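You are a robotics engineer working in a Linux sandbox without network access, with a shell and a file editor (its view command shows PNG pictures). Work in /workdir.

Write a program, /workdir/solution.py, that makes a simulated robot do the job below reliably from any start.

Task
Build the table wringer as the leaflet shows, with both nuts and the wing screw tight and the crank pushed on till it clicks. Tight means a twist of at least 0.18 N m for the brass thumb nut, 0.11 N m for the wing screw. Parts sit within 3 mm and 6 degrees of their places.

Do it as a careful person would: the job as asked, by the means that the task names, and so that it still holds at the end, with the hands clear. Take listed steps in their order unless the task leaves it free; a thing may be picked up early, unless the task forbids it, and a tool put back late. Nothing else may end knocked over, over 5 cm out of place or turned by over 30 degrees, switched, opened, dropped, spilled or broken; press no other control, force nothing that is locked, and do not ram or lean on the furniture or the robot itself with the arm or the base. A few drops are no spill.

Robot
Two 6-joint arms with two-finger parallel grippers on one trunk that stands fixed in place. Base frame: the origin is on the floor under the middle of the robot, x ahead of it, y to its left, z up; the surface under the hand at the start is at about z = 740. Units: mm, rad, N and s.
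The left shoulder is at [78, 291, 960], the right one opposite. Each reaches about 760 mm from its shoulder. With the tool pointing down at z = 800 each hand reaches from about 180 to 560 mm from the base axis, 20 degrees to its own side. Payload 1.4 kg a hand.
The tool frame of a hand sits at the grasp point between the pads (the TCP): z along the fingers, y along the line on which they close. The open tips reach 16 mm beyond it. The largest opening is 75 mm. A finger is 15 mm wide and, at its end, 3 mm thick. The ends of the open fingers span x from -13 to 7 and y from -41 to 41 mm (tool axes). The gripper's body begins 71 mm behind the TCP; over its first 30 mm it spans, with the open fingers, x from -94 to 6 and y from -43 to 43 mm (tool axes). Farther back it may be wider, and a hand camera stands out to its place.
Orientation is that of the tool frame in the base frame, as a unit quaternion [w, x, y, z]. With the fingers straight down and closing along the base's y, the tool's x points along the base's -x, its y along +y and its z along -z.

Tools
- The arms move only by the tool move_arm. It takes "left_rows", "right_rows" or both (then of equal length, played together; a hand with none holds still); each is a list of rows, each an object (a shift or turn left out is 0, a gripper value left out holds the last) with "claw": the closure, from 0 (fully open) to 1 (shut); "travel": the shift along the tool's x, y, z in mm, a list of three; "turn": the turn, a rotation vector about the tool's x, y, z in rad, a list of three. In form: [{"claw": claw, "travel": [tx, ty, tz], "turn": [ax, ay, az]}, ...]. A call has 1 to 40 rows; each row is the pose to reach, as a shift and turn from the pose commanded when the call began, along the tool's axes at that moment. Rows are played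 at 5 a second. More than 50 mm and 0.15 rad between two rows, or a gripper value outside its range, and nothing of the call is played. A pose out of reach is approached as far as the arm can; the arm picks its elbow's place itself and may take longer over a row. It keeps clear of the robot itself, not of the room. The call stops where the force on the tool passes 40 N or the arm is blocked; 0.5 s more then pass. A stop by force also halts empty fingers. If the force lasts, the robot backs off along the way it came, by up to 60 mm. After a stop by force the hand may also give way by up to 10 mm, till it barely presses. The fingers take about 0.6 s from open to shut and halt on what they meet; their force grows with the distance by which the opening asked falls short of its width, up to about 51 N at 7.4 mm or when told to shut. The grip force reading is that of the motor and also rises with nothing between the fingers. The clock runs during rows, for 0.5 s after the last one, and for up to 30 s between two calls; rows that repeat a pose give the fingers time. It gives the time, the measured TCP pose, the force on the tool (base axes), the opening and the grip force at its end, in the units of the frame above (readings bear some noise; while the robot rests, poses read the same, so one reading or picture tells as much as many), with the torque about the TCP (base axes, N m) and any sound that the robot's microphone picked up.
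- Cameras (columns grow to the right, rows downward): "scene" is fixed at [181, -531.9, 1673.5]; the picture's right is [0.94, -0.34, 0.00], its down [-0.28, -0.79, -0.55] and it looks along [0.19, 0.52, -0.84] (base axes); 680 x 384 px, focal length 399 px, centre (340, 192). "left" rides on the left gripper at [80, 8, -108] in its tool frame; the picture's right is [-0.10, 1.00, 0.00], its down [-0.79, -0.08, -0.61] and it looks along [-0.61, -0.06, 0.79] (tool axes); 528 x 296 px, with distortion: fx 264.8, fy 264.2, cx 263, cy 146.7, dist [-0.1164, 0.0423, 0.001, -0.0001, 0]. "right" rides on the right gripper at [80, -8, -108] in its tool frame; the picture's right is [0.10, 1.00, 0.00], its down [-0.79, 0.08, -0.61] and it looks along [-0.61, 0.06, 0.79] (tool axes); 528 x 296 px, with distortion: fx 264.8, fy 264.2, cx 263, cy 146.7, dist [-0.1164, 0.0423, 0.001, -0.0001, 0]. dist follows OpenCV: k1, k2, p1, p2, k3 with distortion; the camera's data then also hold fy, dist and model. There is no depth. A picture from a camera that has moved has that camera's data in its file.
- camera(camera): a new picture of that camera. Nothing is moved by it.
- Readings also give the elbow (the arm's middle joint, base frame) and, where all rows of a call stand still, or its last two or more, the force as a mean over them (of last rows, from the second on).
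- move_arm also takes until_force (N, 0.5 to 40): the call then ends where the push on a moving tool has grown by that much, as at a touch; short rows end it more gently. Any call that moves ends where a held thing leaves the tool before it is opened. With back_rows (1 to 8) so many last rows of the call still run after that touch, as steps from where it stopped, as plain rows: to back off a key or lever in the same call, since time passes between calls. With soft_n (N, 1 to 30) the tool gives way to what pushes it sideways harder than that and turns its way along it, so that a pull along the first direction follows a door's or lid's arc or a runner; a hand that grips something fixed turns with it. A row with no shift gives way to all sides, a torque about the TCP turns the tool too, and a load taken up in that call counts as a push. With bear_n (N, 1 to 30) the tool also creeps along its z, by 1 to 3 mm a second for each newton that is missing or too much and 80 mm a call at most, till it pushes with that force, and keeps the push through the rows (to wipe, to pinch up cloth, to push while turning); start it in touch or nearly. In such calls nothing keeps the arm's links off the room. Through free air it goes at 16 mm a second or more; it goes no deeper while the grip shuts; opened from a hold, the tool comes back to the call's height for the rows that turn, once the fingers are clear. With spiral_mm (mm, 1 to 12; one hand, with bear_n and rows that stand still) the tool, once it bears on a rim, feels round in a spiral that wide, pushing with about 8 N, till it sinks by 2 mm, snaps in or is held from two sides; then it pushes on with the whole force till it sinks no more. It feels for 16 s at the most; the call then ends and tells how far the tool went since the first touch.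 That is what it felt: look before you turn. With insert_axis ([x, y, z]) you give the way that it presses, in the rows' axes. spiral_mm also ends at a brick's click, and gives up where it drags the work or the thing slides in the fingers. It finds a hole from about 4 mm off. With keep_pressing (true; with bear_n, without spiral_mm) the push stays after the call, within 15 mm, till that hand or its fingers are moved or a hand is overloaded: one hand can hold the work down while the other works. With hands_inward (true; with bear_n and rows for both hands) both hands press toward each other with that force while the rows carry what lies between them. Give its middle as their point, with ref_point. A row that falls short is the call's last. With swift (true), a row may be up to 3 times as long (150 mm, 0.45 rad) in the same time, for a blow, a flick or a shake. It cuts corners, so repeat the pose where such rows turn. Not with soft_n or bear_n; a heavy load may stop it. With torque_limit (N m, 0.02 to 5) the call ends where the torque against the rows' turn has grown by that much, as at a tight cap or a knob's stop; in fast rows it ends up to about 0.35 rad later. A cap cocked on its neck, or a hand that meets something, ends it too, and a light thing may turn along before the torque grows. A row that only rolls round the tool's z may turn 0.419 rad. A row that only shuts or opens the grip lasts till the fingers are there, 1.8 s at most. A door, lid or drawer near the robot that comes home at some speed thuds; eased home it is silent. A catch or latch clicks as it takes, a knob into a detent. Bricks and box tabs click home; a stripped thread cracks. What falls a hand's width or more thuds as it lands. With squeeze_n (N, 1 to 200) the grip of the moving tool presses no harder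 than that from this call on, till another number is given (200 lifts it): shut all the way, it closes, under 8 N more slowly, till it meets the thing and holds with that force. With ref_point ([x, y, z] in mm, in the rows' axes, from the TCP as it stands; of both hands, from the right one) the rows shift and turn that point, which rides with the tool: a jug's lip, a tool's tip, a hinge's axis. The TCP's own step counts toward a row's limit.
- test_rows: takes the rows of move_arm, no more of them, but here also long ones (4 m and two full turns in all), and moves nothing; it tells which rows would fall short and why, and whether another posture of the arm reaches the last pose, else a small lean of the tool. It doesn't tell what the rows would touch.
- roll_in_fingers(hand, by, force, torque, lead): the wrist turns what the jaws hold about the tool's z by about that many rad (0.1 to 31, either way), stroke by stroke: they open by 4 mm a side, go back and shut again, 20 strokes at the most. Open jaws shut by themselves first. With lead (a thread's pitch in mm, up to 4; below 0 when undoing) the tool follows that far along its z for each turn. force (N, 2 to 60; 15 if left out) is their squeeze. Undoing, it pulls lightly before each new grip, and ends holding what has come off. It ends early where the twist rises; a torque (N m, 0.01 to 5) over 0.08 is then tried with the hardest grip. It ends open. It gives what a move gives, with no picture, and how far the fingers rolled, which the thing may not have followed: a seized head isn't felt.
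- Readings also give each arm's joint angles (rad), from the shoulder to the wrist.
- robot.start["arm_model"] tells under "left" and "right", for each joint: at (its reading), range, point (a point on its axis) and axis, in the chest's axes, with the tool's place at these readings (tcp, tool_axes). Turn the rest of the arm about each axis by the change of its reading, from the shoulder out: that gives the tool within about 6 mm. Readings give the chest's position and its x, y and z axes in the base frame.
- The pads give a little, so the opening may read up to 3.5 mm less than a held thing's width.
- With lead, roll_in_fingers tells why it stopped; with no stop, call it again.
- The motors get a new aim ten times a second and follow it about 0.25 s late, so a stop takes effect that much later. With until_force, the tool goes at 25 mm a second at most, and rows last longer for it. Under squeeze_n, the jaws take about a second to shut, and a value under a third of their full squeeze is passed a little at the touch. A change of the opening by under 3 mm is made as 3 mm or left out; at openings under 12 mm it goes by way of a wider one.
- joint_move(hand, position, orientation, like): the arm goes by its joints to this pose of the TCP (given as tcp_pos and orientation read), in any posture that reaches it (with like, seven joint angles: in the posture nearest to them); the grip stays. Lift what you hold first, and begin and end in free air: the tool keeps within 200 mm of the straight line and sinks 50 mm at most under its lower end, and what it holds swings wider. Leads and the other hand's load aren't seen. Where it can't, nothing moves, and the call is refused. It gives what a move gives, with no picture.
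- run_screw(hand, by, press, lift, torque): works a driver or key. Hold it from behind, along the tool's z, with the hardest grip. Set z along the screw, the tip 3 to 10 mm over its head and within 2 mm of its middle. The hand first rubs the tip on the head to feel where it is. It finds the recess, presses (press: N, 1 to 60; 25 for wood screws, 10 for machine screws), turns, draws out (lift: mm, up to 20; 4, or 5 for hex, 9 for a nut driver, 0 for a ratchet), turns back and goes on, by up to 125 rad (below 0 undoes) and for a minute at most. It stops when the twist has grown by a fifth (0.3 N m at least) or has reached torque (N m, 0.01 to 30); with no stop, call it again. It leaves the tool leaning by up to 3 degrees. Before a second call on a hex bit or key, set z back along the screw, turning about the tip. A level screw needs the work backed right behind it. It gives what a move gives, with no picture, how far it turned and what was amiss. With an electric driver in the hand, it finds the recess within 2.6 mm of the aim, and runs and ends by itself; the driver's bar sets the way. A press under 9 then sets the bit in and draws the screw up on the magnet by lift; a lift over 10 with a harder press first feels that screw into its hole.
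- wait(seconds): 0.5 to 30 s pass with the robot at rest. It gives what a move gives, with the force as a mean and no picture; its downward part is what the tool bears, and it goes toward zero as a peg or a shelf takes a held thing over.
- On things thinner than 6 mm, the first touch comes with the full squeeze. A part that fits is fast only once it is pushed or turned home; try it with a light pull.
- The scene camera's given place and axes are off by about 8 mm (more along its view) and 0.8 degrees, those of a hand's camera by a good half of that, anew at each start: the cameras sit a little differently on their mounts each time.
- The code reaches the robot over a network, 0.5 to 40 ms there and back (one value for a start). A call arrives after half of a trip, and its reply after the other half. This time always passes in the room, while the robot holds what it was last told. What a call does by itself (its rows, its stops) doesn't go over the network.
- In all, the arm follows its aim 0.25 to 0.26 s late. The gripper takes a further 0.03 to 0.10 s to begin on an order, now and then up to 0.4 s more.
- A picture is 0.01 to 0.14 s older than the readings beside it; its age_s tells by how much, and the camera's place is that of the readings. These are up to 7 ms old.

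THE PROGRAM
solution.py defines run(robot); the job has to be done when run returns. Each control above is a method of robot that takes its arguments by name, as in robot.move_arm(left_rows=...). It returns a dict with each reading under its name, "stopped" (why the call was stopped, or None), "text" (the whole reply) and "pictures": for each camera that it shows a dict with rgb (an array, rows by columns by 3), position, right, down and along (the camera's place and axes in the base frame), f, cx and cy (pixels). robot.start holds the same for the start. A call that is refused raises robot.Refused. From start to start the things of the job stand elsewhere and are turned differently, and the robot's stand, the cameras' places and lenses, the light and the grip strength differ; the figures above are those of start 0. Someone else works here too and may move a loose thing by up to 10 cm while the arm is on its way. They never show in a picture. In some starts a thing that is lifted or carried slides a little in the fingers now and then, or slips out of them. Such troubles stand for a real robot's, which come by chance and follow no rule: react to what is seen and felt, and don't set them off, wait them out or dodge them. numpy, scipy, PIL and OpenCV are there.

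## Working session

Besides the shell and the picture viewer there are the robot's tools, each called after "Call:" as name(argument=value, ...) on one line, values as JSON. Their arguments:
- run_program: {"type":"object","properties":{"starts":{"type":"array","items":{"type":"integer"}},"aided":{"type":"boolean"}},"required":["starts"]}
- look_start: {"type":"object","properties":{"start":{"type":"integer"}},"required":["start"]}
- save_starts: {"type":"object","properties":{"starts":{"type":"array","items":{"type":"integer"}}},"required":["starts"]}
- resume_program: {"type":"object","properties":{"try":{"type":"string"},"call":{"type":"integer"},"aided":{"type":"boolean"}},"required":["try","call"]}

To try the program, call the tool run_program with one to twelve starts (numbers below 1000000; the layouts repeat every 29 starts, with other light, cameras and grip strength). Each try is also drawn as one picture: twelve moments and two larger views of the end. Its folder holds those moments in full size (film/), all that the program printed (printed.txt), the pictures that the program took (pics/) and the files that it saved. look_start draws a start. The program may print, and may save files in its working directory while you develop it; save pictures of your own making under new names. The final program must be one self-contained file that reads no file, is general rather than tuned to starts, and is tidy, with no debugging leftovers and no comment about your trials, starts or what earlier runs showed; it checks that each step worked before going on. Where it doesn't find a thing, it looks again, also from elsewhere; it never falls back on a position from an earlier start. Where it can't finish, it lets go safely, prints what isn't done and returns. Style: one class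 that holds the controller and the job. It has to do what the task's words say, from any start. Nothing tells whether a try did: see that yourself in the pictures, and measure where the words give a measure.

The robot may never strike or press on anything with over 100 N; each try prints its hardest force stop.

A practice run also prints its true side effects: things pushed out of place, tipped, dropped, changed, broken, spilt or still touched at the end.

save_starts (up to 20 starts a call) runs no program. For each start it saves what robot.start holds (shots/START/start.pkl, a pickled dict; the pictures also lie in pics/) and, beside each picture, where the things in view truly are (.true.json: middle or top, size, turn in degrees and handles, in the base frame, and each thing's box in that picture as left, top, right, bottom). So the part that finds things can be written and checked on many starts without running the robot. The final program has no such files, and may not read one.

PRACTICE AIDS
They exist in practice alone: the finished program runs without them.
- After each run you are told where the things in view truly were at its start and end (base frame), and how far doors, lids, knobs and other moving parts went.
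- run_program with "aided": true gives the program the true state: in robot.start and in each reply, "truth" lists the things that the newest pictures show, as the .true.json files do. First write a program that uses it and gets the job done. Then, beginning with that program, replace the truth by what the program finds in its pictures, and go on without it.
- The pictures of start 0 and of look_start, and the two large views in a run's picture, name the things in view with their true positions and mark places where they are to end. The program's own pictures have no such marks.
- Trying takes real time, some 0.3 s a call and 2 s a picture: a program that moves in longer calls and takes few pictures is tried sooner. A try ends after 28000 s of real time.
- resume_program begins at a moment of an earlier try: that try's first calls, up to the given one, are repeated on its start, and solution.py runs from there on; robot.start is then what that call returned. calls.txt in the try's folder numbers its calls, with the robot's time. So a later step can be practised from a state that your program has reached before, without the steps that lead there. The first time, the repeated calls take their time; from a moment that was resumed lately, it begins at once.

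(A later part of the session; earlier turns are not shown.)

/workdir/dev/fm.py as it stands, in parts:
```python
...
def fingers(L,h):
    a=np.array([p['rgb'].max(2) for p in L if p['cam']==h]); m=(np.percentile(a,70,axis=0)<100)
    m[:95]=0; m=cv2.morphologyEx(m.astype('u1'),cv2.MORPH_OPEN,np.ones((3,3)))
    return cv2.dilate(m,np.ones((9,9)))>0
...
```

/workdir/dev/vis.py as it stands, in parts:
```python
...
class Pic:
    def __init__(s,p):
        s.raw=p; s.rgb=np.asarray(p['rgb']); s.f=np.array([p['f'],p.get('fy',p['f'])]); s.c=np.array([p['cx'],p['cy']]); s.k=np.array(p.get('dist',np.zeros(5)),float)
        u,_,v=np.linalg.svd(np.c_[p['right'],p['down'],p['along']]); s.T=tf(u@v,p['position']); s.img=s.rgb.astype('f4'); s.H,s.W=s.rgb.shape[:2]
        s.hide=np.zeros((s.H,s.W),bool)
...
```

View /workdir/tmp/a.png

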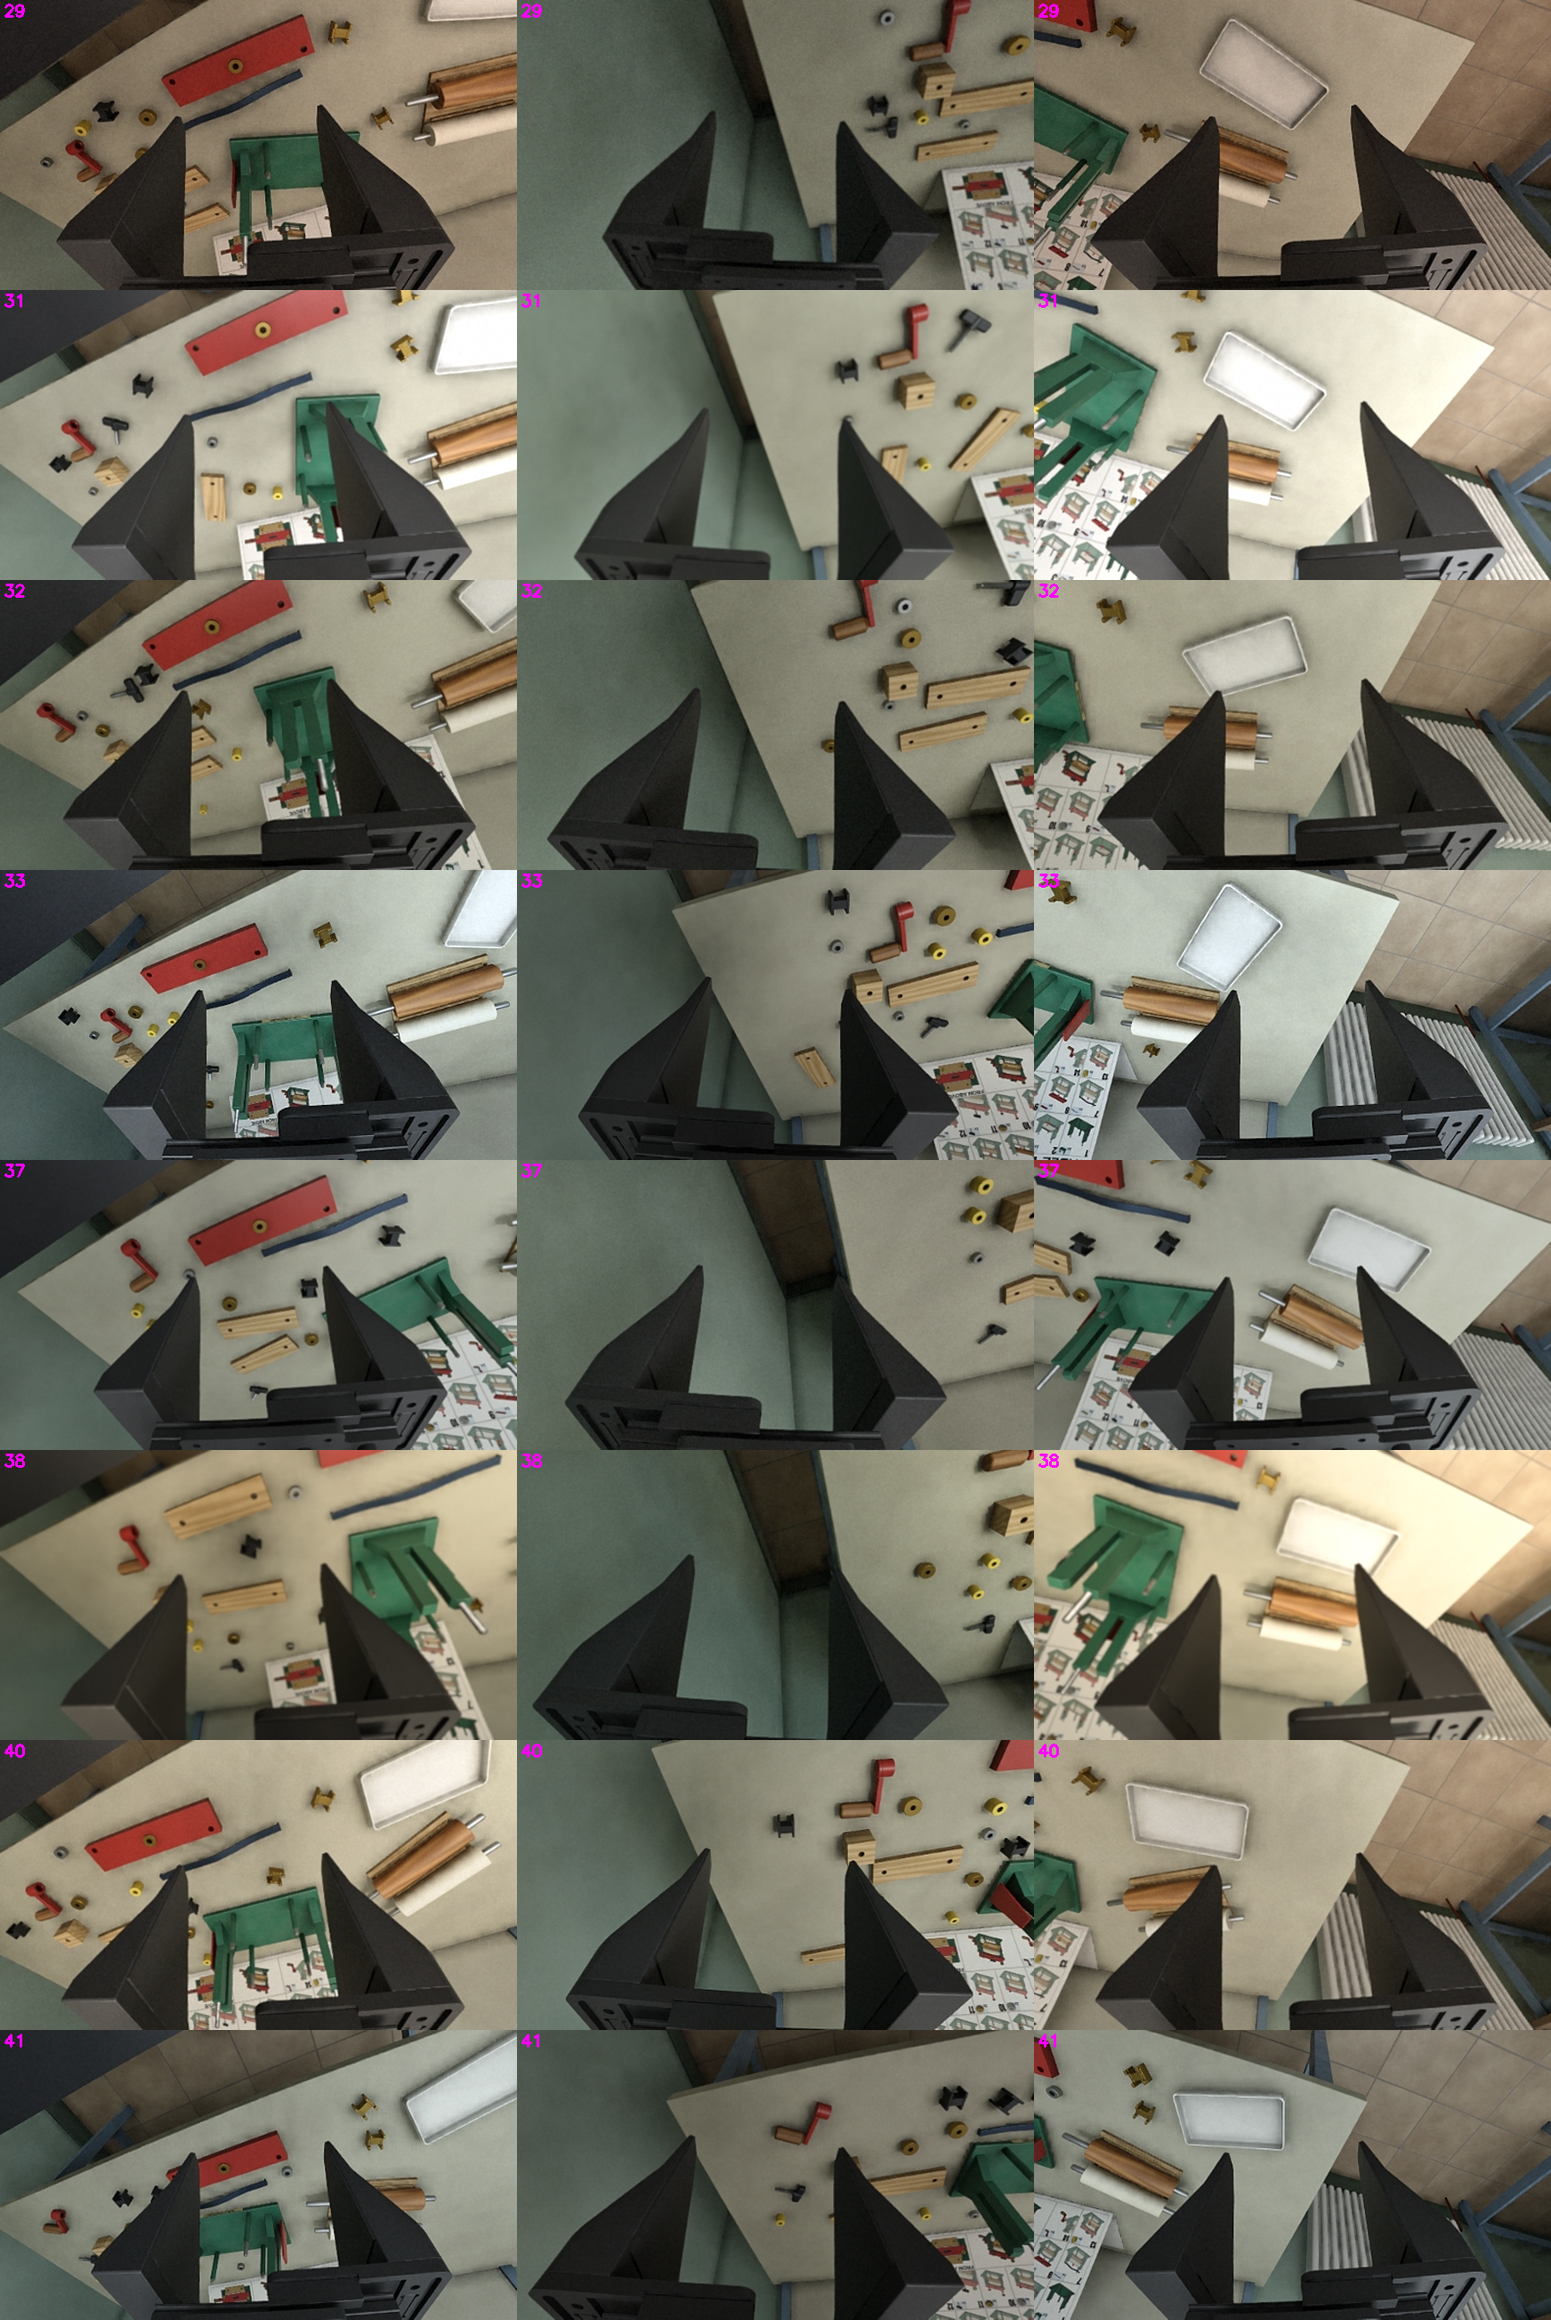

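```bash
mkdir -p /workdir/src && cd /workdir/src && cat > a_head.py <<'E'
"""Builds the table wringer with two soft arms and their hand cameras.

Every part has a solid model. Models are fitted to the edges in the pictures, and one Kalman
filter keeps both the places of the things and the errors of the arms. Grips and paths are
chosen by checking reach and clearance against the same models. Units are mm, rad, N and s.
"""
import heapq
from functools import lru_cache
from itertools import product
from types import SimpleNamespace as Record

import cv2
import numpy as np
from scipy.ndimage import map_coordinates
from scipy.spatial.transform import Rotation

DEG = np.pi / 180
TABLE = 740.0
HANDS = ("left", "right")
SIDE = {"left": 1, "right": -1}
OTHER = {"left": "right", "right": "left"}
OPEN = 75.0


E
cat > b_geometry.py <<'E'
# ---------------------------------------------------------------------------------------------
# Poses are 4 x 4 matrices; all of these functions also take stacks of them.

def shift(x, y=None, z=None):
    p = np.asarray(x, float) if y is None else np.stack(np.broadcast_arrays(x, y, z), -1)
    T = np.tile(np.eye(4), p.shape[:-1] + (1, 1))
    T[..., :3, 3] = p
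    return T


def spin(axis, angle):
    i, j = {"x": (1, 2), "y": (2, 0), "z": (0, 1)}[axis]
    T = np.tile(np.eye(4), np.shape(angle) + (1, 1))
    T[..., i, i] = T[..., j, j] = np.cos(angle)
    T[..., j, i] = np.sin(angle)
    T[..., i, j] = -np.sin(angle)
    return T


def twist(v):
    """The pose with the shift v[:3] and the rotation vector v[3:]."""
    v = np.array(v, float)
    T = shift(v[..., :3])
    turn = Rotation.from_rotvec(v[..., 3:].reshape(-1, 3))
    T[..., :3, :3] = turn.as_matrix().reshape(v.shape[:-1] + (3, 3))
    return T


def untwist(T):
    turn = Rotation.from_matrix(T[..., :3, :3].reshape(-1, 3, 3)).as_rotvec()
    return np.concatenate([T[..., :3, 3], turn.reshape(T.shape[:-2] + (3,))], -1)


def inv(T):
    back = np.swapaxes(T[..., :3, :3], -1, -2)
    out = shift(-(back @ T[..., :3, 3:])[..., 0])
    out[..., :3, :3] = back
    return out


def apply(T, points):
    points = np.asarray(points, float)
    if points.ndim == 1:
        return T[..., :3, :3] @ points + T[..., :3, 3]
    return points @ np.swapaxes(T[..., :3, :3], -1, -2) + T[..., None, :3, 3]


def norm(v):
    return np.linalg.norm(v, axis=-1)


def unit(v):
    return np.asarray(v, float) / np.maximum(norm(v), 1e-9)[..., None]


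def wrap(angle, period=2 * np.pi):
    return (angle + period / 2) % period - period / 2


def yaw_of(T):
    return np.arctan2(T[..., 1, 0] - T[..., 0, 1], T[..., 0, 0] + T[..., 1, 1])


def flat(x, y, yaw, z=TABLE):
    return shift(x, y, z) @ spin("z", yaw)


def about(point, turn):
    """The motion that turns by `turn` about a point."""
    return shift(point) @ turn @ shift(-np.asarray(point, float))


def between(A, B, steps):
    """Poses on the straight way from A to B, without A."""
    return A @ twist(np.outer(np.arange(1, steps + 1) / steps, untwist(inv(A) @ B)))


def grid(*axes):
    """All combinations of the given values, one array for each axis."""
    return [a.ravel() for a in np.meshgrid(*axes, indexing="ij")]


E
cat > c_arm.py <<'E'
# ---------------------------------------------------------------------------------------------
# The arm. Its six angles are: turret, shoulder, elbow, wrist pitch, wrist yaw and roll.

DOWN = np.diag([-1.0, 1.0, -1.0, 1.0])
WRIST_TO_TCP = np.array([-44.0, 0.0, -166.3])
UPPER_ARM, FOREARM, FOREARM_BEND = 264.0, np.hypot(245, 60), np.arctan2(60, 245)
LINK_MASSES = ((1.3, (0, 0, 140)), (1.0, (130, 0, 50)), (0.45, (10, 0, -55)),
               (0.4, (0, 0, -20)), (0.7, (-10, 0, -90)))

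# The errors of an arm that the filter estimates, and how large they may be at first.
OFFSET, LOCAL, FLEX, STAND, TOOL = (slice(0, 6), slice(6, 12), slice(12, 16), slice(16, 21),
                                    slice(21, 26))
ARM_SPREAD = np.r_[np.array([1.2, 1.2, 1.2, 2.2, 2.2, 2.2]) * DEG, [0.1 * DEG] * 6,
                   np.array([0.1, 0.1, 0.3, 0.5]) * DEG, [7, 7, 5, 0.7 * DEG, 0.7 * DEG],
                   [1, 1, 1, 0.2 * DEG, 0.2 * DEG]]
ARM_USUAL = np.r_[np.zeros(12), np.array([0.05, 0.05, 0.3, 1.0]) * DEG, np.zeros(10)]


def shoulder(hand):
    return np.array([60.0, 300.0 * SIDE[hand], 960.0])


def links(hand, q):
    """The poses of the five links beyond the turret."""
    q = np.moveaxis(q, -1, 0)
    upper = shift(shoulder(hand)) @ spin("z", q[0]) @ shift(20, 0, 0) @ spin("y", q[1])
    fore = upper @ shift(0, 0, UPPER_ARM) @ spin("y", q[2] - np.pi / 2)
    pitch = fore @ shift(245, 0, 60) @ spin("y", q[3] - np.pi / 2)
    yaw = pitch @ shift(0, 0, -74) @ spin("x", q[4])
    return [upper, fore, pitch, yaw, yaw @ spin("z", q[5])]


def forward(hand, q):
    return links(hand, q)[-1] @ shift(WRIST_TO_TCP) @ DOWN


def inverse(hand, T):
    """The angles for a tool pose, and how far they stay from their limits (below 0: too far)."""
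    M = (T @ DOWN)[..., :3, :3]
    wrist = T[..., :3, 3] - M @ WRIST_TO_TCP - shoulder(hand)
    turret = np.arctan2(wrist[..., 1], wrist[..., 0])
    N = spin("z", -turret)[..., :3, :3] @ M
    yaw = -np.arcsin(np.clip(N[..., 1, 2], -1, 1))
    lean = np.arctan2(N[..., 0, 2], N[..., 2, 2])
    roll = np.arctan2(N[..., 1, 0], N[..., 1, 1])
    out = norm(wrist[..., :2]) - 20 + 74 * np.sin(lean)
    up = wrist[..., 2] + 74 * np.cos(lean)
    span = np.hypot(out, up)
    bend = np.arccos(np.clip((span ** 2 - UPPER_ARM ** 2 - FOREARM ** 2)
                             / (2 * UPPER_ARM * FOREARM), -1, 1))
    lift = np.arctan2(out, up) - np.arctan2(FOREARM * np.sin(bend),
                                            UPPER_ARM + FOREARM * np.cos(bend))
    elbow = bend + FOREARM_BEND
    pitch = lean + np.pi - lift - elbow
    margin = np.min([1.536 - abs(pitch), 1.536 - abs(yaw), 2.059 - abs(roll), lift + 1.2,
                     2.059 - lift, 2.9 - elbow, 1.7 - abs(turret),
                     (UPPER_ARM + FOREARM - span) / 150], 0)
    return np.stack([turret, lift, elbow, pitch, yaw, roll], -1), margin


def true_tool(hand, q, errors):
    """Where the tool truly is when the joints read q."""
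    frames = links(hand, q)
    torques = []
    for joint, axis in enumerate((1, 1, 1, 0)):
        lever = sum(mass * (apply(T, centre) - frames[joint][..., :3, 3])
                    for T, (mass, centre) in zip(frames[joint:], LINK_MASSES[joint:]))
        torques.append((np.cross(lever, [0, 0, -9.81e-3]) * frames[joint][..., :3, axis]).sum(-1))
    bent = q + errors[..., OFFSET] + errors[..., LOCAL]
    bent[..., 1:5] += errors[..., FLEX] * np.stack(torques, -1)
    none = np.zeros(errors.shape[:-1] + (1,))
    stand = about(shoulder(hand), twist(np.concatenate([errors[..., STAND], none], -1)))
    return stand @ forward(hand, bent) @ twist(np.concatenate([errors[..., TOOL], none], -1))


# Cuts through a finger: place along the tool's z, reach along its -x, thickness.
FINGER = np.array([(16, -4.5, 2.8), (1, -17, 5.3), (-12, -29, 7.5), (-30, -48, 14.5),
                   (-50, -90, 23), (-60, -94, 27)])
FINGER_BACK = 6.5
CAMERA_MOUNT = {"left": (79.8, 7.9, -108.2, -0.4969, -0.5472, 1.602),
                "right": (79.8, -7.8, -107.0, -0.5339, -0.4835, 1.4159)}


def finger_cuts(width, side):
    """The four corners of each cut through one finger."""
    return np.array([[(x, side * (width / 2 + y), z) for x in (reach, FINGER_BACK) for y in (0, t)]
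                     for z, reach, t in FINGER])


@lru_cache(None)
def hand_balls(hand, width):
    """The hand as balls (x, y, z, radius) in the tool's axes."""
    balls = []
    for z in (14.6, 10, 5, 0, -5, -11, -17, -24, -31, -39, -48, -56):
        reach, thick = (np.interp(-z, -FINGER[:, 0], FINGER[:, k]) for k in (1, 2))
        r = min(thick / 2, 9)
        for x in np.linspace(reach + r, FINGER_BACK - r, int((FINGER_BACK - reach) / (r + 2)) + 1):
            for y in {r, thick - r}:
                balls += [(x, side * (width / 2 + y), z, r) for side in (1, -1)]
    balls += [(x, y, z, 9) for x in np.linspace(-85, -2, 7) for y in np.linspace(-40, 40, 7)
              for z in (-66, -78)]
    balls += [(-44, 0, z, 33) for z in (-105, -130, -155, -180)]
    eye = 8 * SIDE[hand]
    balls += [(x, eye * x / 80, -117, 9) for x in (0, 15, 30, 45, 60, 72)]
    balls.append((87, eye, -117, 21))
    return np.array(balls)


# Balls round the forearm and the wrist: link, centre and radius.
ARM_BALLS = [(1, (x, 0, 60), 38) for x in (40, 90, 140, 195, 245)] + [
    (2, (0, 0, -35), 36), (2, (0, 0, -74), 36), (2, (35, 0, -74), 33), (2, (62, 0, -74), 33)]


E
cat > d_shapes.py <<'E'
# ---------------------------------------------------------------------------------------------
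# Solid models, made of convex pieces that are drawn out along an axis.

AXES = {"z": np.eye(3), "x": np.array([[0, 0, 1.0], [1, 0, 0], [0, 1, 0]]),
        "y": np.array([[1.0, 0, 0], [0, 0, 1], [0, 1, 0]])}


def prism(outline, axis, low, high, stuff):
    """A convex outline, given in the two other axes, drawn out from low to high."""
    A, (low, high) = AXES[axis], sorted((low, high))
    a, b = (np.c_[outline, np.full(len(outline), end)] @ A.T for end in (low, high))
    N = unit(np.cross(np.roll(a, -1, 0) - a, A[:, 2]))
    N *= np.sign(((a - a.mean(0)) * N).sum(1))[:, None]
    planes = np.r_[np.c_[N, (N * a).sum(1)], [np.r_[A[:, 2], high], np.r_[-A[:, 2], -low]]]
    lines = np.r_[np.stack([a, np.roll(a, -1, 0)], 1), np.stack([b, np.roll(b, -1, 0)], 1),
                  np.stack([a, b], 1)]
    return Record(planes=planes, lines=lines, round=None, stuff=stuff, corners=np.r_[a, b])


def box(x0, x1, y0, y1, z0, z1, stuff):
    return prism([(x0, y0), (x1, y0), (x1, y1), (x0, y1)], "z", z0, z1, stuff)


def rod(centre, axis, low, high, radius, stuff, end_radius=None):
    """A cylinder, or a cone if its radius at the high end differs."""
    A, r0, r1 = AXES[axis], radius, end_radius or radius
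    a, b = A @ (*centre, low), A @ (*centre, high)
    t = np.arange(24) * 15 * DEG
    out = np.c_[np.cos(t), np.sin(t), 0 * t] @ A.T
    N = unit(out + A[:, 2] * (r0 - r1) / (high - low))
    planes = np.r_[np.c_[N, (N * (a + out * r0 * 0.996)).sum(1)],
                   [np.r_[A[:, 2], high], np.r_[-A[:, 2], -low]]]
    return Record(planes=planes, lines=[], round=(a, b, r0, r1, A), stuff=stuff,
                  corners=np.r_[a + out * r0, b + out * r1])


def hole(centre, z, radius):
    return rod(centre, "z", z - 0.01, z + 0.02, radius, "hole")


def along(a, b, step):
    """Evenly spaced points of a line, and its direction at each."""
    count = int(norm(b - a) / step + 0.43)
    return (a + np.outer((np.arange(count) + 0.5) / max(count, 1), b - a),
            np.tile(unit(b - a), (count, 1)))


def solid(pieces, step=3.0):
    edges = [along(a, b, step) for piece in pieces for a, b in piece.lines]
    for a, b, r0, r1, A in (piece.round for piece in pieces if piece.round):
        for centre, r in ((a, r0), (b, r1)):
            count = max(12, int(2 * np.pi * r / step))
            t = (np.arange(count) + 0.3) * 2 * np.pi / count
            edges.append((centre + r * np.c_[np.cos(t), np.sin(t), 0 * t] @ A.T,
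                          np.c_[-np.sin(t), np.cos(t), 0 * t] @ A.T))
    middles = np.array([(p.corners.max(0) + p.corners.min(0)) / 2 for p in pieces])
    corners = np.concatenate([p.corners for p in pieces])
    low, high = corners.min(0), corners.max(0)
    return Record(pieces=pieces, step=step, corners=corners, low=low, high=high,
                  middle=(low + high) / 2, radius=norm(high - low) / 2, field=None,
                  points=np.concatenate([e[0] for e in edges]),
                  directions=np.concatenate([e[1] for e in edges]),
                  stuffs=np.array([p.stuff for p in pieces] + [""]), middles=middles,
                  radii=np.array([norm(p.corners - m).max() for p, m in zip(pieces, middles)]))


def edge_points(model, eye):
    """Points and directions of all edges, with the outlines of round pieces as seen from eye."""
    edges = [(model.points, model.directions)]
    for a, b, r0, r1, A in (piece.round for piece in model.pieces if piece.round):
        e = (eye - a) @ A
        cosine = (r0 + (r1 - r0) * e[2] / norm(b - a)) / max(np.hypot(e[0], e[1]), 1e-6)
        for side in (1, -1) if abs(cosine) < 1 else ():
            t = np.arctan2(e[1], e[0]) + side * np.arccos(cosine)
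            out = A @ (np.cos(t), np.sin(t), 0)
            edges.append(along(a + out * r0, b + out * r1, model.step))
    return np.concatenate([e[0] for e in edges]), np.concatenate([e[1] for e in edges])


def cast(model, eye, rays):
    """For each ray the depth of its first hit (in ray lengths), the stuff and the normal there."""
    depth, first = np.full(len(rays), np.inf), np.full(len(rays), -1)
    normals = np.zeros((len(rays), 3))
    to = model.middles - eye
    near = (to * to).sum(1) - (unit(rays) @ to.T) ** 2 < model.radii ** 2
    for k in np.flatnonzero(near.any(0)):
        i, planes = np.flatnonzero(near[:, k]), model.pieces[k].planes
        slope = rays[i] @ planes[:, :3].T
        slope[abs(slope) < 1e-9] = 1e-9
        t = (planes[:, 3] - planes[:, :3] @ eye) / slope
        enter = np.where(slope < 0, t, -np.inf)
        t0 = enter.max(1)
        hit = (t0 < np.where(slope > 0, t, np.inf).min(1)) & (t0 > 0) & (t0 < depth[i])
        depth[i[hit]], first[i[hit]] = t0[hit], k
        normals[i[hit]] = planes[enter[hit].argmax(1), :3]
    return depth, model.stuffs[first], normals


FAR = 64.0


def distance(model, points):
    """How far points (in the model's axes) are from it, up to FAR; below 0 inside."""
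    cell = 2.5 if model.radius < 200 else 8.0
    origin = model.low - FAR
    if model.field is None:
        size = np.ceil((model.high + FAR - origin) / cell).astype(int) + 1
        model.field = np.full(size, FAR, "f4")
        for piece in model.pieces:
            first = ((piece.corners.min(0) - FAR - origin) / cell).astype(int)
            last = ((piece.corners.max(0) + FAR - origin) / cell).astype(int) + 1
            window = tuple(slice(a, b) for a, b in zip(first, last))
            cells = [(o + cell * i).astype("f4") for o, i in zip(origin, np.ogrid[window])]
            gaps = [sum(n * c for n, c in zip(plane, cells) if abs(n) > 1e-9) - plane[3]
                    for plane in piece.planes]
            side, end = gaps[0], np.maximum(gaps[-1], gaps[-2])
            for gap in gaps[1:-2]:
                side = np.maximum(side, gap)
            gap = np.where((side > 0) & (end > 0), np.hypot(side, end), np.maximum(side, end))
            model.field[window] = np.minimum(model.field[window], gap)
    return map_coordinates(model.field, ((points - origin) / cell).T, order=1, cval=FAR)


E
cat > f_picture.py <<'E'
# ---------------------------------------------------------------------------------------------
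# Pictures, and fitting models to their edges. T is always the model's pose in the camera's axes.

def picture(raw):
    u, _, v = np.linalg.svd(np.c_[raw["right"], raw["down"], raw["along"]])
    given = shift(raw["position"])
    given[:3, :3] = u @ v
    rgb = np.asarray(raw["rgb"], "f4")
    return Record(rgb=rgb, given=given, size=np.array(rgb.shape[1::-1]),
                  focal=np.array([raw["f"], raw.get("fy", raw["f"])]),
                  centre=np.array([raw["cx"], raw["cy"]]), lens=raw.get("dist", np.zeros(5)),
                  hidden=np.zeros(rgb.shape[:2], bool), odds=None)


def project(pic, points):
    flat_xy = points[..., :2] / np.maximum(points[..., 2:], 1e-3)
    x, y, k = flat_xy[..., 0], flat_xy[..., 1], pic.lens
    r = np.minimum(x * x + y * y, 4)
    gain = 1 + k[0] * r + k[1] * r * r
    bent = np.stack([x * gain + 2 * k[2] * x * y + k[3] * (r + 2 * x * x),
                     y * gain + 2 * k[3] * x * y + k[2] * (r + 2 * y * y)], -1)
    return bent * pic.focal + pic.centre


def ray(pic, pixels):
    pixels = np.asarray(pixels, float)
    rays = np.concatenate([(pixels - pic.centre) / pic.focal, np.ones_like(pixels[..., :1])], -1)
    for _ in range(6):
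        rays[..., :2] += (pixels - project(pic, rays)) / pic.focal
    return rays


def sample(image, pixels):
    at = np.asarray(pixels, "f4").reshape(len(pixels), -1, 2)
    out = cv2.remap(image, at[..., 0], at[..., 1], cv2.INTER_LINEAR,
                    borderMode=cv2.BORDER_REPLICATE)
    return out.reshape(pixels.shape[:-1] + image.shape[2:])


def in_view(pic, points):
    """Which points (in the camera's axes) fall on the picture, clear of the hand."""
    pixels = project(pic, points)
    seen = (points[..., 2] > 20) & ((pixels > 3) & (pixels < pic.size - 4)).all(-1)
    column, row = pixels[seen].round().astype(int).T
    seen[seen] = ~pic.hidden[row, column]
    return seen


def hand_mask(pic, mount, width):
    """The pixels that the hand itself covers."""
    mask = np.zeros(pic.rgb.shape[:2], "u1")
    hulls = [np.array(list(product((-94, 9), (-50, 50), (-56, -90))))]
    for side in (1, -1):
        cuts = finger_cuts(width, side)
        hulls += [np.r_[a, b] for a, b in zip(cuts, cuts[1:])]
    for hull in hulls:
        pixels = project(pic, apply(inv(mount), np.r_[hull, *((hull + h) / 2 for h in hull)]))
        cv2.fillConvexPoly(mask, cv2.convexHull(pixels.round().astype("i4")), 1)
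    return cv2.dilate(mask, cv2.getStructuringElement(cv2.MORPH_ELLIPSE, (7, 7))) > 0


def visible_edges(pic, model, T, others=()):
    """The edge points that should show, and the normals of the edges in the picture."""
    eye = inv(T)[:3, 3]
    X, D = edge_points(model, eye)
    keep = in_view(pic, apply(T, X))
    X, D = X[keep], D[keep]
    sight, depth = X - eye, apply(T, X)[:, 2]
    length, across = norm(sight), np.cross(D, sight)
    aside = unit(across) * (0.45 * depth / pic.focal[0])[:, None]
    rays = np.r_[sight + aside, sight - aside, sight]
    hit, stuff, normal = cast(model, eye, rays)
    own = np.isfinite(hit)
    for other, T2 in others:
        A = inv(T2) @ T
        hit2, stuff2, _ = cast(other, apply(A, eye), rays @ A[:3, :3].T)
        nearer = hit2 < hit
        hit[nearer], own[nearer] = hit2[nearer], False
        stuff = np.where(nearer, stuff2, stuff)
    behind = (np.minimum(hit, 50).reshape(3, -1) - 1) * length
    own, stuff, normal = own.reshape(3, -1), stuff.reshape(3, -1), normal.reshape(3, -1, 3)
    slack = 1.5 + depth / 200
    keep = ((behind[2] > -0.6) & (norm(across) > 0.25 * length) & (behind[:2].min(0) > -2 * slack)
            & (own[:2] & (behind[:2] < 3 * slack)).any(0)
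            & ((stuff[0] != stuff[1]) | ((normal[0] * normal[1]).sum(1) < 0.85)
               | (abs(behind[0] - behind[1]) > 6 * slack)))
    X, D = X[keep], D[keep]
    pixels = project(pic, apply(T, X))
    tangent = project(pic, apply(T, X + 0.1 * D)) - pixels
    return Record(points=X, pixels=pixels, normals=unit(tangent[:, ::-1] * (1, -1)),
                  sharp=(stuff[0] != stuff[1])[keep], stuffs=stuff[:2, keep],
                  weights=np.minimum(norm(tangent) * model.step * 10 / 3, 1))


def colour_steps(pic, edges, reach):
    """Offsets along the normals, and sizes, of the three strongest steps in colour."""
    s = np.arange(-reach - 2, reach + 2.01, 0.5)
    line = edges.pixels[:, None] + edges.normals[:, None] * s[:, None]
    tangent = edges.normals[:, None, ::-1] * (1, -1)
    colours = sum(sample(pic.rgb, line + tangent * k) for k in (-1, 0, 1)) / 3
    step = norm(colours[:, 3:] - colours[:, :-3])
    step[:, 1:-1] = (step[:, 2:] + 2 * step[:, 1:-1] + step[:, :-2]) / 4
    before, here, after = step[:, :-2], step[:, 1:-1], step[:, 2:]
    size = np.where((here > before) & (here >= after) & (here > 7), here, 0)
    offset = s[4:-1] - 0.75 + 0.25 * (after - before) / np.maximum(2 * here - before - after, 1e-6)
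    best = np.argsort(-size, 1)[:, :3]
    return np.take_along_axis(offset, best, 1), np.take_along_axis(size, best, 1)


def edge_jacobian(pic, T, edges):
    """How the edge points move along their normals with a twist in the model's axes."""
    Y = apply(T, edges.points)
    moved = project(pic, Y + 0.05 * T[:3, :3].T[:, None]) - project(pic, Y)
    slope = (moved * edges.normals).sum(-1).T / 0.05
    return np.c_[slope, np.cross(edges.points, slope)]


def fit_edges(pic, model, expected, spread, others=(), start=None, reaches=(4, 2.5)):
    """Fits a model that is expected at a pose, with a covariance in its own axes.

    Gives the pose, the share of the edges that were found, and the picture's information."""
    T, prior = expected if start is None else start, np.linalg.inv(spread)
    for reach in reaches:
        edges = visible_edges(pic, model, T, others)
        if len(edges.points) < 8:
            return Record(T=T, share=0.0, count=0, info=np.zeros((6, 6)), edges=edges)
        offsets, sizes = colour_steps(pic, edges, reach)
        merit = np.minimum(sizes / 30, 1) * np.sqrt(sizes / np.maximum(sizes[:, :1], 1e-6))
        for width in np.geomspace(0.8 * reach, max(0.25 * reach, 0.6), 5):
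            moved = ((project(pic, apply(T, edges.points)) - edges.pixels) * edges.normals).sum(1)
            misses = offsets - moved[:, None]
            weights = merit / (1 + (misses / width) ** 2) ** 2
            best = np.arange(len(moved)), weights.argmax(1)
            miss, weight = misses[best], weights[best] * edges.weights * 0.5 / width ** 2
            J = edge_jacobian(pic, T, edges)
            info = J.T @ (J * weight[:, None])
            pull = J.T @ (weight * miss) - prior @ untwist(inv(expected) @ T)
            T = T @ twist(np.linalg.solve(info + prior, pull))
    edges.found, edges.miss, edges.weight = (abs(miss) < 1.0) & (weight > 0), miss, weight
    share = np.average(edges.found, weights=edges.weights * (1 + 2 * edges.sharp))
    return Record(T=T, share=share, count=edges.weights.sum(), info=info, edges=edges)


# The edges of a finger that its own camera sees: both ends (x, y beyond the pad, z), the number
# of points, and on which side the finger lies.
FINGER_EDGES = (((6.55, 2.7, 15.7), (6.56, 7.5, -11.5), 8, 1),
                ((6.56, 7.5, -11.5), (6.76, 23.1, -49.3), 14, 1),
                ((6.3, 0.1, 15.7), (-4.4, 0.1, 15.6), 4, -1),
                ((-4.4, 0.1, 15.6), (-17.0, 0.1, 1.7), 8, -1),
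                ((-17.0, 0.1, 1.7), (-40.4, 1.7, -24.3), 10, -1))


def finger_edges(pic, mounts, width):
    """The pixels of the fingers' outlines for a stack of mounts, and the outward normals."""
    points, steps = [], []
    for side, (a, b, count, sense) in product((1, -1), FINGER_EDGES):
        a, b = (np.multiply(end, (1, side, 1)) + (0, side * width / 2, 0) for end in (a, b))
        points.append(a + np.outer((np.arange(count) + 0.5) / count, b - a))
        steps.append(np.tile(0.1 * unit(b - a) * side * sense, (count, 1)))
    points, steps = np.concatenate(points), np.concatenate(steps)
    pixels = project(pic, apply(inv(mounts), points))
    tangent = project(pic, apply(inv(mounts[0]), points + steps)) - pixels[0]
    return pixels, unit(tangent[:, ::-1] * (1, -1))


def fit_mount(hand, shots):
    """The camera's pose in the tool's axes, from (picture, opening) pairs that show the fingers."""
    usual = twist(CAMERA_MOUNT[hand])
    greys = [pic.rgb.mean(2) for pic, _ in shots]

    def mounts(v):
        return shift(v[..., :3]) @ usual @ twist(v * (0, 0, 0, 1, 1, 1))

    x, widths = np.zeros(6), [width for _, width in shots]
    for cell, count in ((2.0, 7), (0.7, 3)):
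        trial = x + np.stack(grid(*[np.arange(-count, count + 1) * cell] * 3, 0, 0, 0), 1)
        score = 0
        for (pic, _), grey, width in zip(shots, greys, widths):
            pixels, normals = finger_edges(pic, mounts(trial), width)
            step = sample(grey, pixels + 1.5 * cell * normals) - sample(
                grey, pixels - 1.5 * cell * normals)
            score = score + np.clip(step, -40, 40).sum(1)
        x = trial[score.argmax()]
    prior = np.diag([0.05] * 3 + [(0.3 * DEG) ** -2] * 3)
    nudge = np.array([0.01] * 3 + [1e-4] * 3)
    for reach in (4, 4, 3, 3, 2, 2, 2):
        info, pull, found = prior.copy(), -prior @ x, []
        s = np.arange(-reach - 1.5, reach + 1.51, 0.25)
        for (pic, _), grey, width in zip(shots, greys, widths):
            pixels, normals = finger_edges(pic, mounts(x + np.r_[[0 * x], np.diag(nudge)]), width)
            profile = sample(grey, pixels[0][:, None] + normals[:, None] * s[:, None])
            rise, at = profile[:, 6:] - profile[:, :-6], s[3:-3]
            peak = rise.max(1)
            top = np.maximum(rise - peak[:, None] / 2, 0) * (abs(at - at[rise.argmax(1), None]) < 1.6)
            miss = (top * at).sum(1) / np.maximum(top.sum(1), 1e-6)
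            weight = 2 * np.clip((peak - 10) / 20, 0, 1) / (1 + (4 * miss / reach) ** 2)
            J = ((pixels[1:] - pixels[0]) * normals).sum(-1).T / nudge
            info, pull = info + J.T @ (J * weight[:, None]), pull + J.T @ (weight * miss)
            found.append(np.mean(weight > 0.5))
        x = x + np.linalg.solve(info, pull)
    return mounts(x), np.mean(found)


E
cd /workdir; python3 - <<'E'
import pickle,numpy as np
np.set_printoptions(suppress=True,precision=2,linewidth=200)
import sys; sys.path.insert(0,'dev')
FP,obs=pickle.load(open('tmp/fobs.pkl','rb')); print({k:round(v,2) for k,v in FP.items()})
V,M0,X=pickle.load(open('tmp/wire.pkl','rb')); print(V)
src=''.join(open('src/'+f).read() for f in ('a_head.py','b_geometry.py','c_arm.py','d_shapes.py','f_picture.py'))
exec(src)
import time
for s in ('29','31','38','41'):
    L=pickle.load(open(f'runs/015_start{s}/log.pkl','rb'))
    for h in HANDS:
        t=time.time()
        sh=[(picture(p),p['read'][h+'_width']) for p in L if p['cam']==h][:4]; sh=[sh[0],sh[1],sh[3]]
        m,q=fit_mount(h,sh); print(s,h,m[:3,3]-M0[h][:3,3],X[s,h][:3],round(q,2),round(time.time()-t,2))
print(len(hand_balls('left',30)))
E
cat shots/21/pics/000_scene.true.json | head -c 3500
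```

```text
{'bx': 114.49, 'bm': 124.18, 'by': 68.98, 'b0': 1.01, 'bz': 10, 'x0': 92.3, 'x1': 107.18, 'fy': 49.16, 'fz': 53.95, 'y0': 6.88, 'y1': 26.52, 'top': 170.68, 'ch': 3.85, 'cz': 5.69, 'sx': 100, 'sy': 16.4, 'sr': 3.64, 'sz': 211.44, 'st': 211.41, 's2': 3.72, 'px': 59.82, 'py': 57.44, 'pr': 5.58, 'pz': 83.61, 'qr': 4.02, 'qz': 89.21, 'qf': 108.11, 'qt': 5.37, 'q2': 2.8, 'r0': 119.17, 'r1': 122.73, 'ry0': 24.05, 'ry1': 14.01, 'rz': 95.46, 'sl': 55}
[[  6.05   2.7   14.98]
 [  6.06   7.54 -12.17]
 [  6.28  26.09 -57.39]
 [  5.81   0.14  14.97]
 [ -4.88   0.07  14.86]
 [-17.49   0.09   0.98]
 [-40.93   1.68 -24.99]]
29 left [-4.38  4.01  1.58] [-5.14  3.93  0.84] 0.96 0.09
29 right [ 7.67 -1.5  -8.52] [ 7.33 -1.36 -9.23] 0.84 0.08
31 left [-0.58  0.2   5.29] [-1.24  0.39  4.67] 0.93 0.1
31 right [ 4.61 -0.63  3.36] [ 4.07 -0.74  2.56] 0.81 0.08
38 left [-1.16  2.16  6.11] [-1.65  2.08  5.33] 0.91 0.08
38 right [-2.85  6.35  5.24] [-3.38  6.28  4.63] 0.69 0.08
41 left [ 4.57 -1.28 -2.8 ] [ 4.02 -1.24 -3.59] 0.89 0.08
41 right [-5.69  4.61  7.14] [-6.36  4.56  6.49] 0.97 0.07
313
{"time_s": 0.0, "things": [{"name": "wringer frame", "centre": [419.0, 57.0, 849.0], "size": [242.0, 140.0, 218.0], "yaw": -91.0, "tilt": 0, "foot_top_z": [740.0, 958.0], "box": [258, 119, 317, 210]}, {"name": "drip pan", "centre": [268.0, 479.0, 750.0], "size": [178.0, 100.0, 20.0], "yaw": -177.0, "tilt": 0, "foot_top_z": [740.0, 760.0], "box": [149, 137, 195, 175]}, {"name": "bronze bearing", "centre": [446.0, 225.0, 751.0], "size": [25.0, 28.0, 22.0], "yaw": -62.0, "tilt": 0, "foot_top_z": [740.0, 762.0], "box": [260, 144, 267, 156]}, {"name": "pressure block", "centre": [318.0, -142.0, 753.0], "size": [25.0, 28.0, 26.0], "yaw": -71.0, "tilt": 0, "foot_top_z": [740.0, 766.0]}, {"name": "bronze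 bearing", "centre": [587.0, 146.0, 751.0], "size": [25.0, 28.0, 22.0], "yaw": -21.0, "tilt": 0, "foot_top_z": [740.0, 762.0]}, {"name": "pressure block", "centre": [235.0, -387.0, 753.0], "size": [25.0, 28.0, 26.0], "yaw": -5.0, "tilt": 0, "foot_top_z": [740.0, 766.0], "box": [392, 299, 408, 316]}, {"name": "wooden roller", "centre": [421.0, 444.0, 770.0], "size": [44.0, 44.0, 253.0], "yaw": -3.0, "tilt": 90, "foot_top_z": [747.0, 793.0], "box": [199, 112, 235, 142]}, {"name": "top roller", "centre": [503.0, 449.0, 770.0], "size": [44.0, 44.0, 232.0], "yaw": 177.0, "tilt": 90, "foot_top_z": [747.0, 793.0], "box": [194, 87, 229, 111]}, {"name": "leaf spring", "centre": [294.0, 130.0, 750.0], "size": [236.0, 12.0, 21.0], "yaw": -90.0, "tilt": 0, "foot_top_z": [740.0, 761.0], "box": [227, 179, 292, 221]}, {"name": "top beam", "centre": [234.0, 245.0, 750.0], "size": [228.0, 54.0, 20.0], "yaw": -95.0, "tilt": 0, "foot_top_z": [740.0, 760.0], "box": [182, 168, 250, 222]}, {"name": "steel collar", "centre": [421.0, -321.0, 746.0], "size": [20.0, 19.0, 12.0], "yaw": -27.0, "tilt": 0, "foot_top_z": [740.0, 752.0], "box": [408, 239, 416, 247]}, {"name": "feed board", "centre": [420.0, -165.0, 746.0], "size": [160.0, 50.0, 12.0], "yaw": -88.0, "tilt": 0, "foot_top_z": [740.0, 752.0], "box": [361, 206, 393, 237]}, {"name": "cloth guide", "centre": [506.0, -299.0, 751.0], "size": [21.0, 20.0, 22.0], "yaw": -73.0, "tilt": 0, "foot_top_z": [740.0, 762.0], "box": [416, 212, 424, 222]}, {"name": "steel collar", "centre": [188.0, -5.0, 746.0], "size": [20.0, 19.0, 12.0], "yaw": 85.0, "tilt": 0, "foot_top_z": [740.0, 752.0]}, {"name": "feed board", "centre": [547.0, -410.0, 746.0], "size": [160.0, 50.0, 12.0], "yaw": -127.0, "tilt": 0, "foot_top_z": [740.0, 752.0], "box": [440, 201, 481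, 253]}, {"name": "cloth guide", "centre": [575.0, 2.0, 751.0], "size": [21.0, 20.0, 22.0], "yaw": -126.0, "tilt": 0, "foot_top_z": [740.0, 762.0], "box": [343, 150, 350, 159]}]}
```

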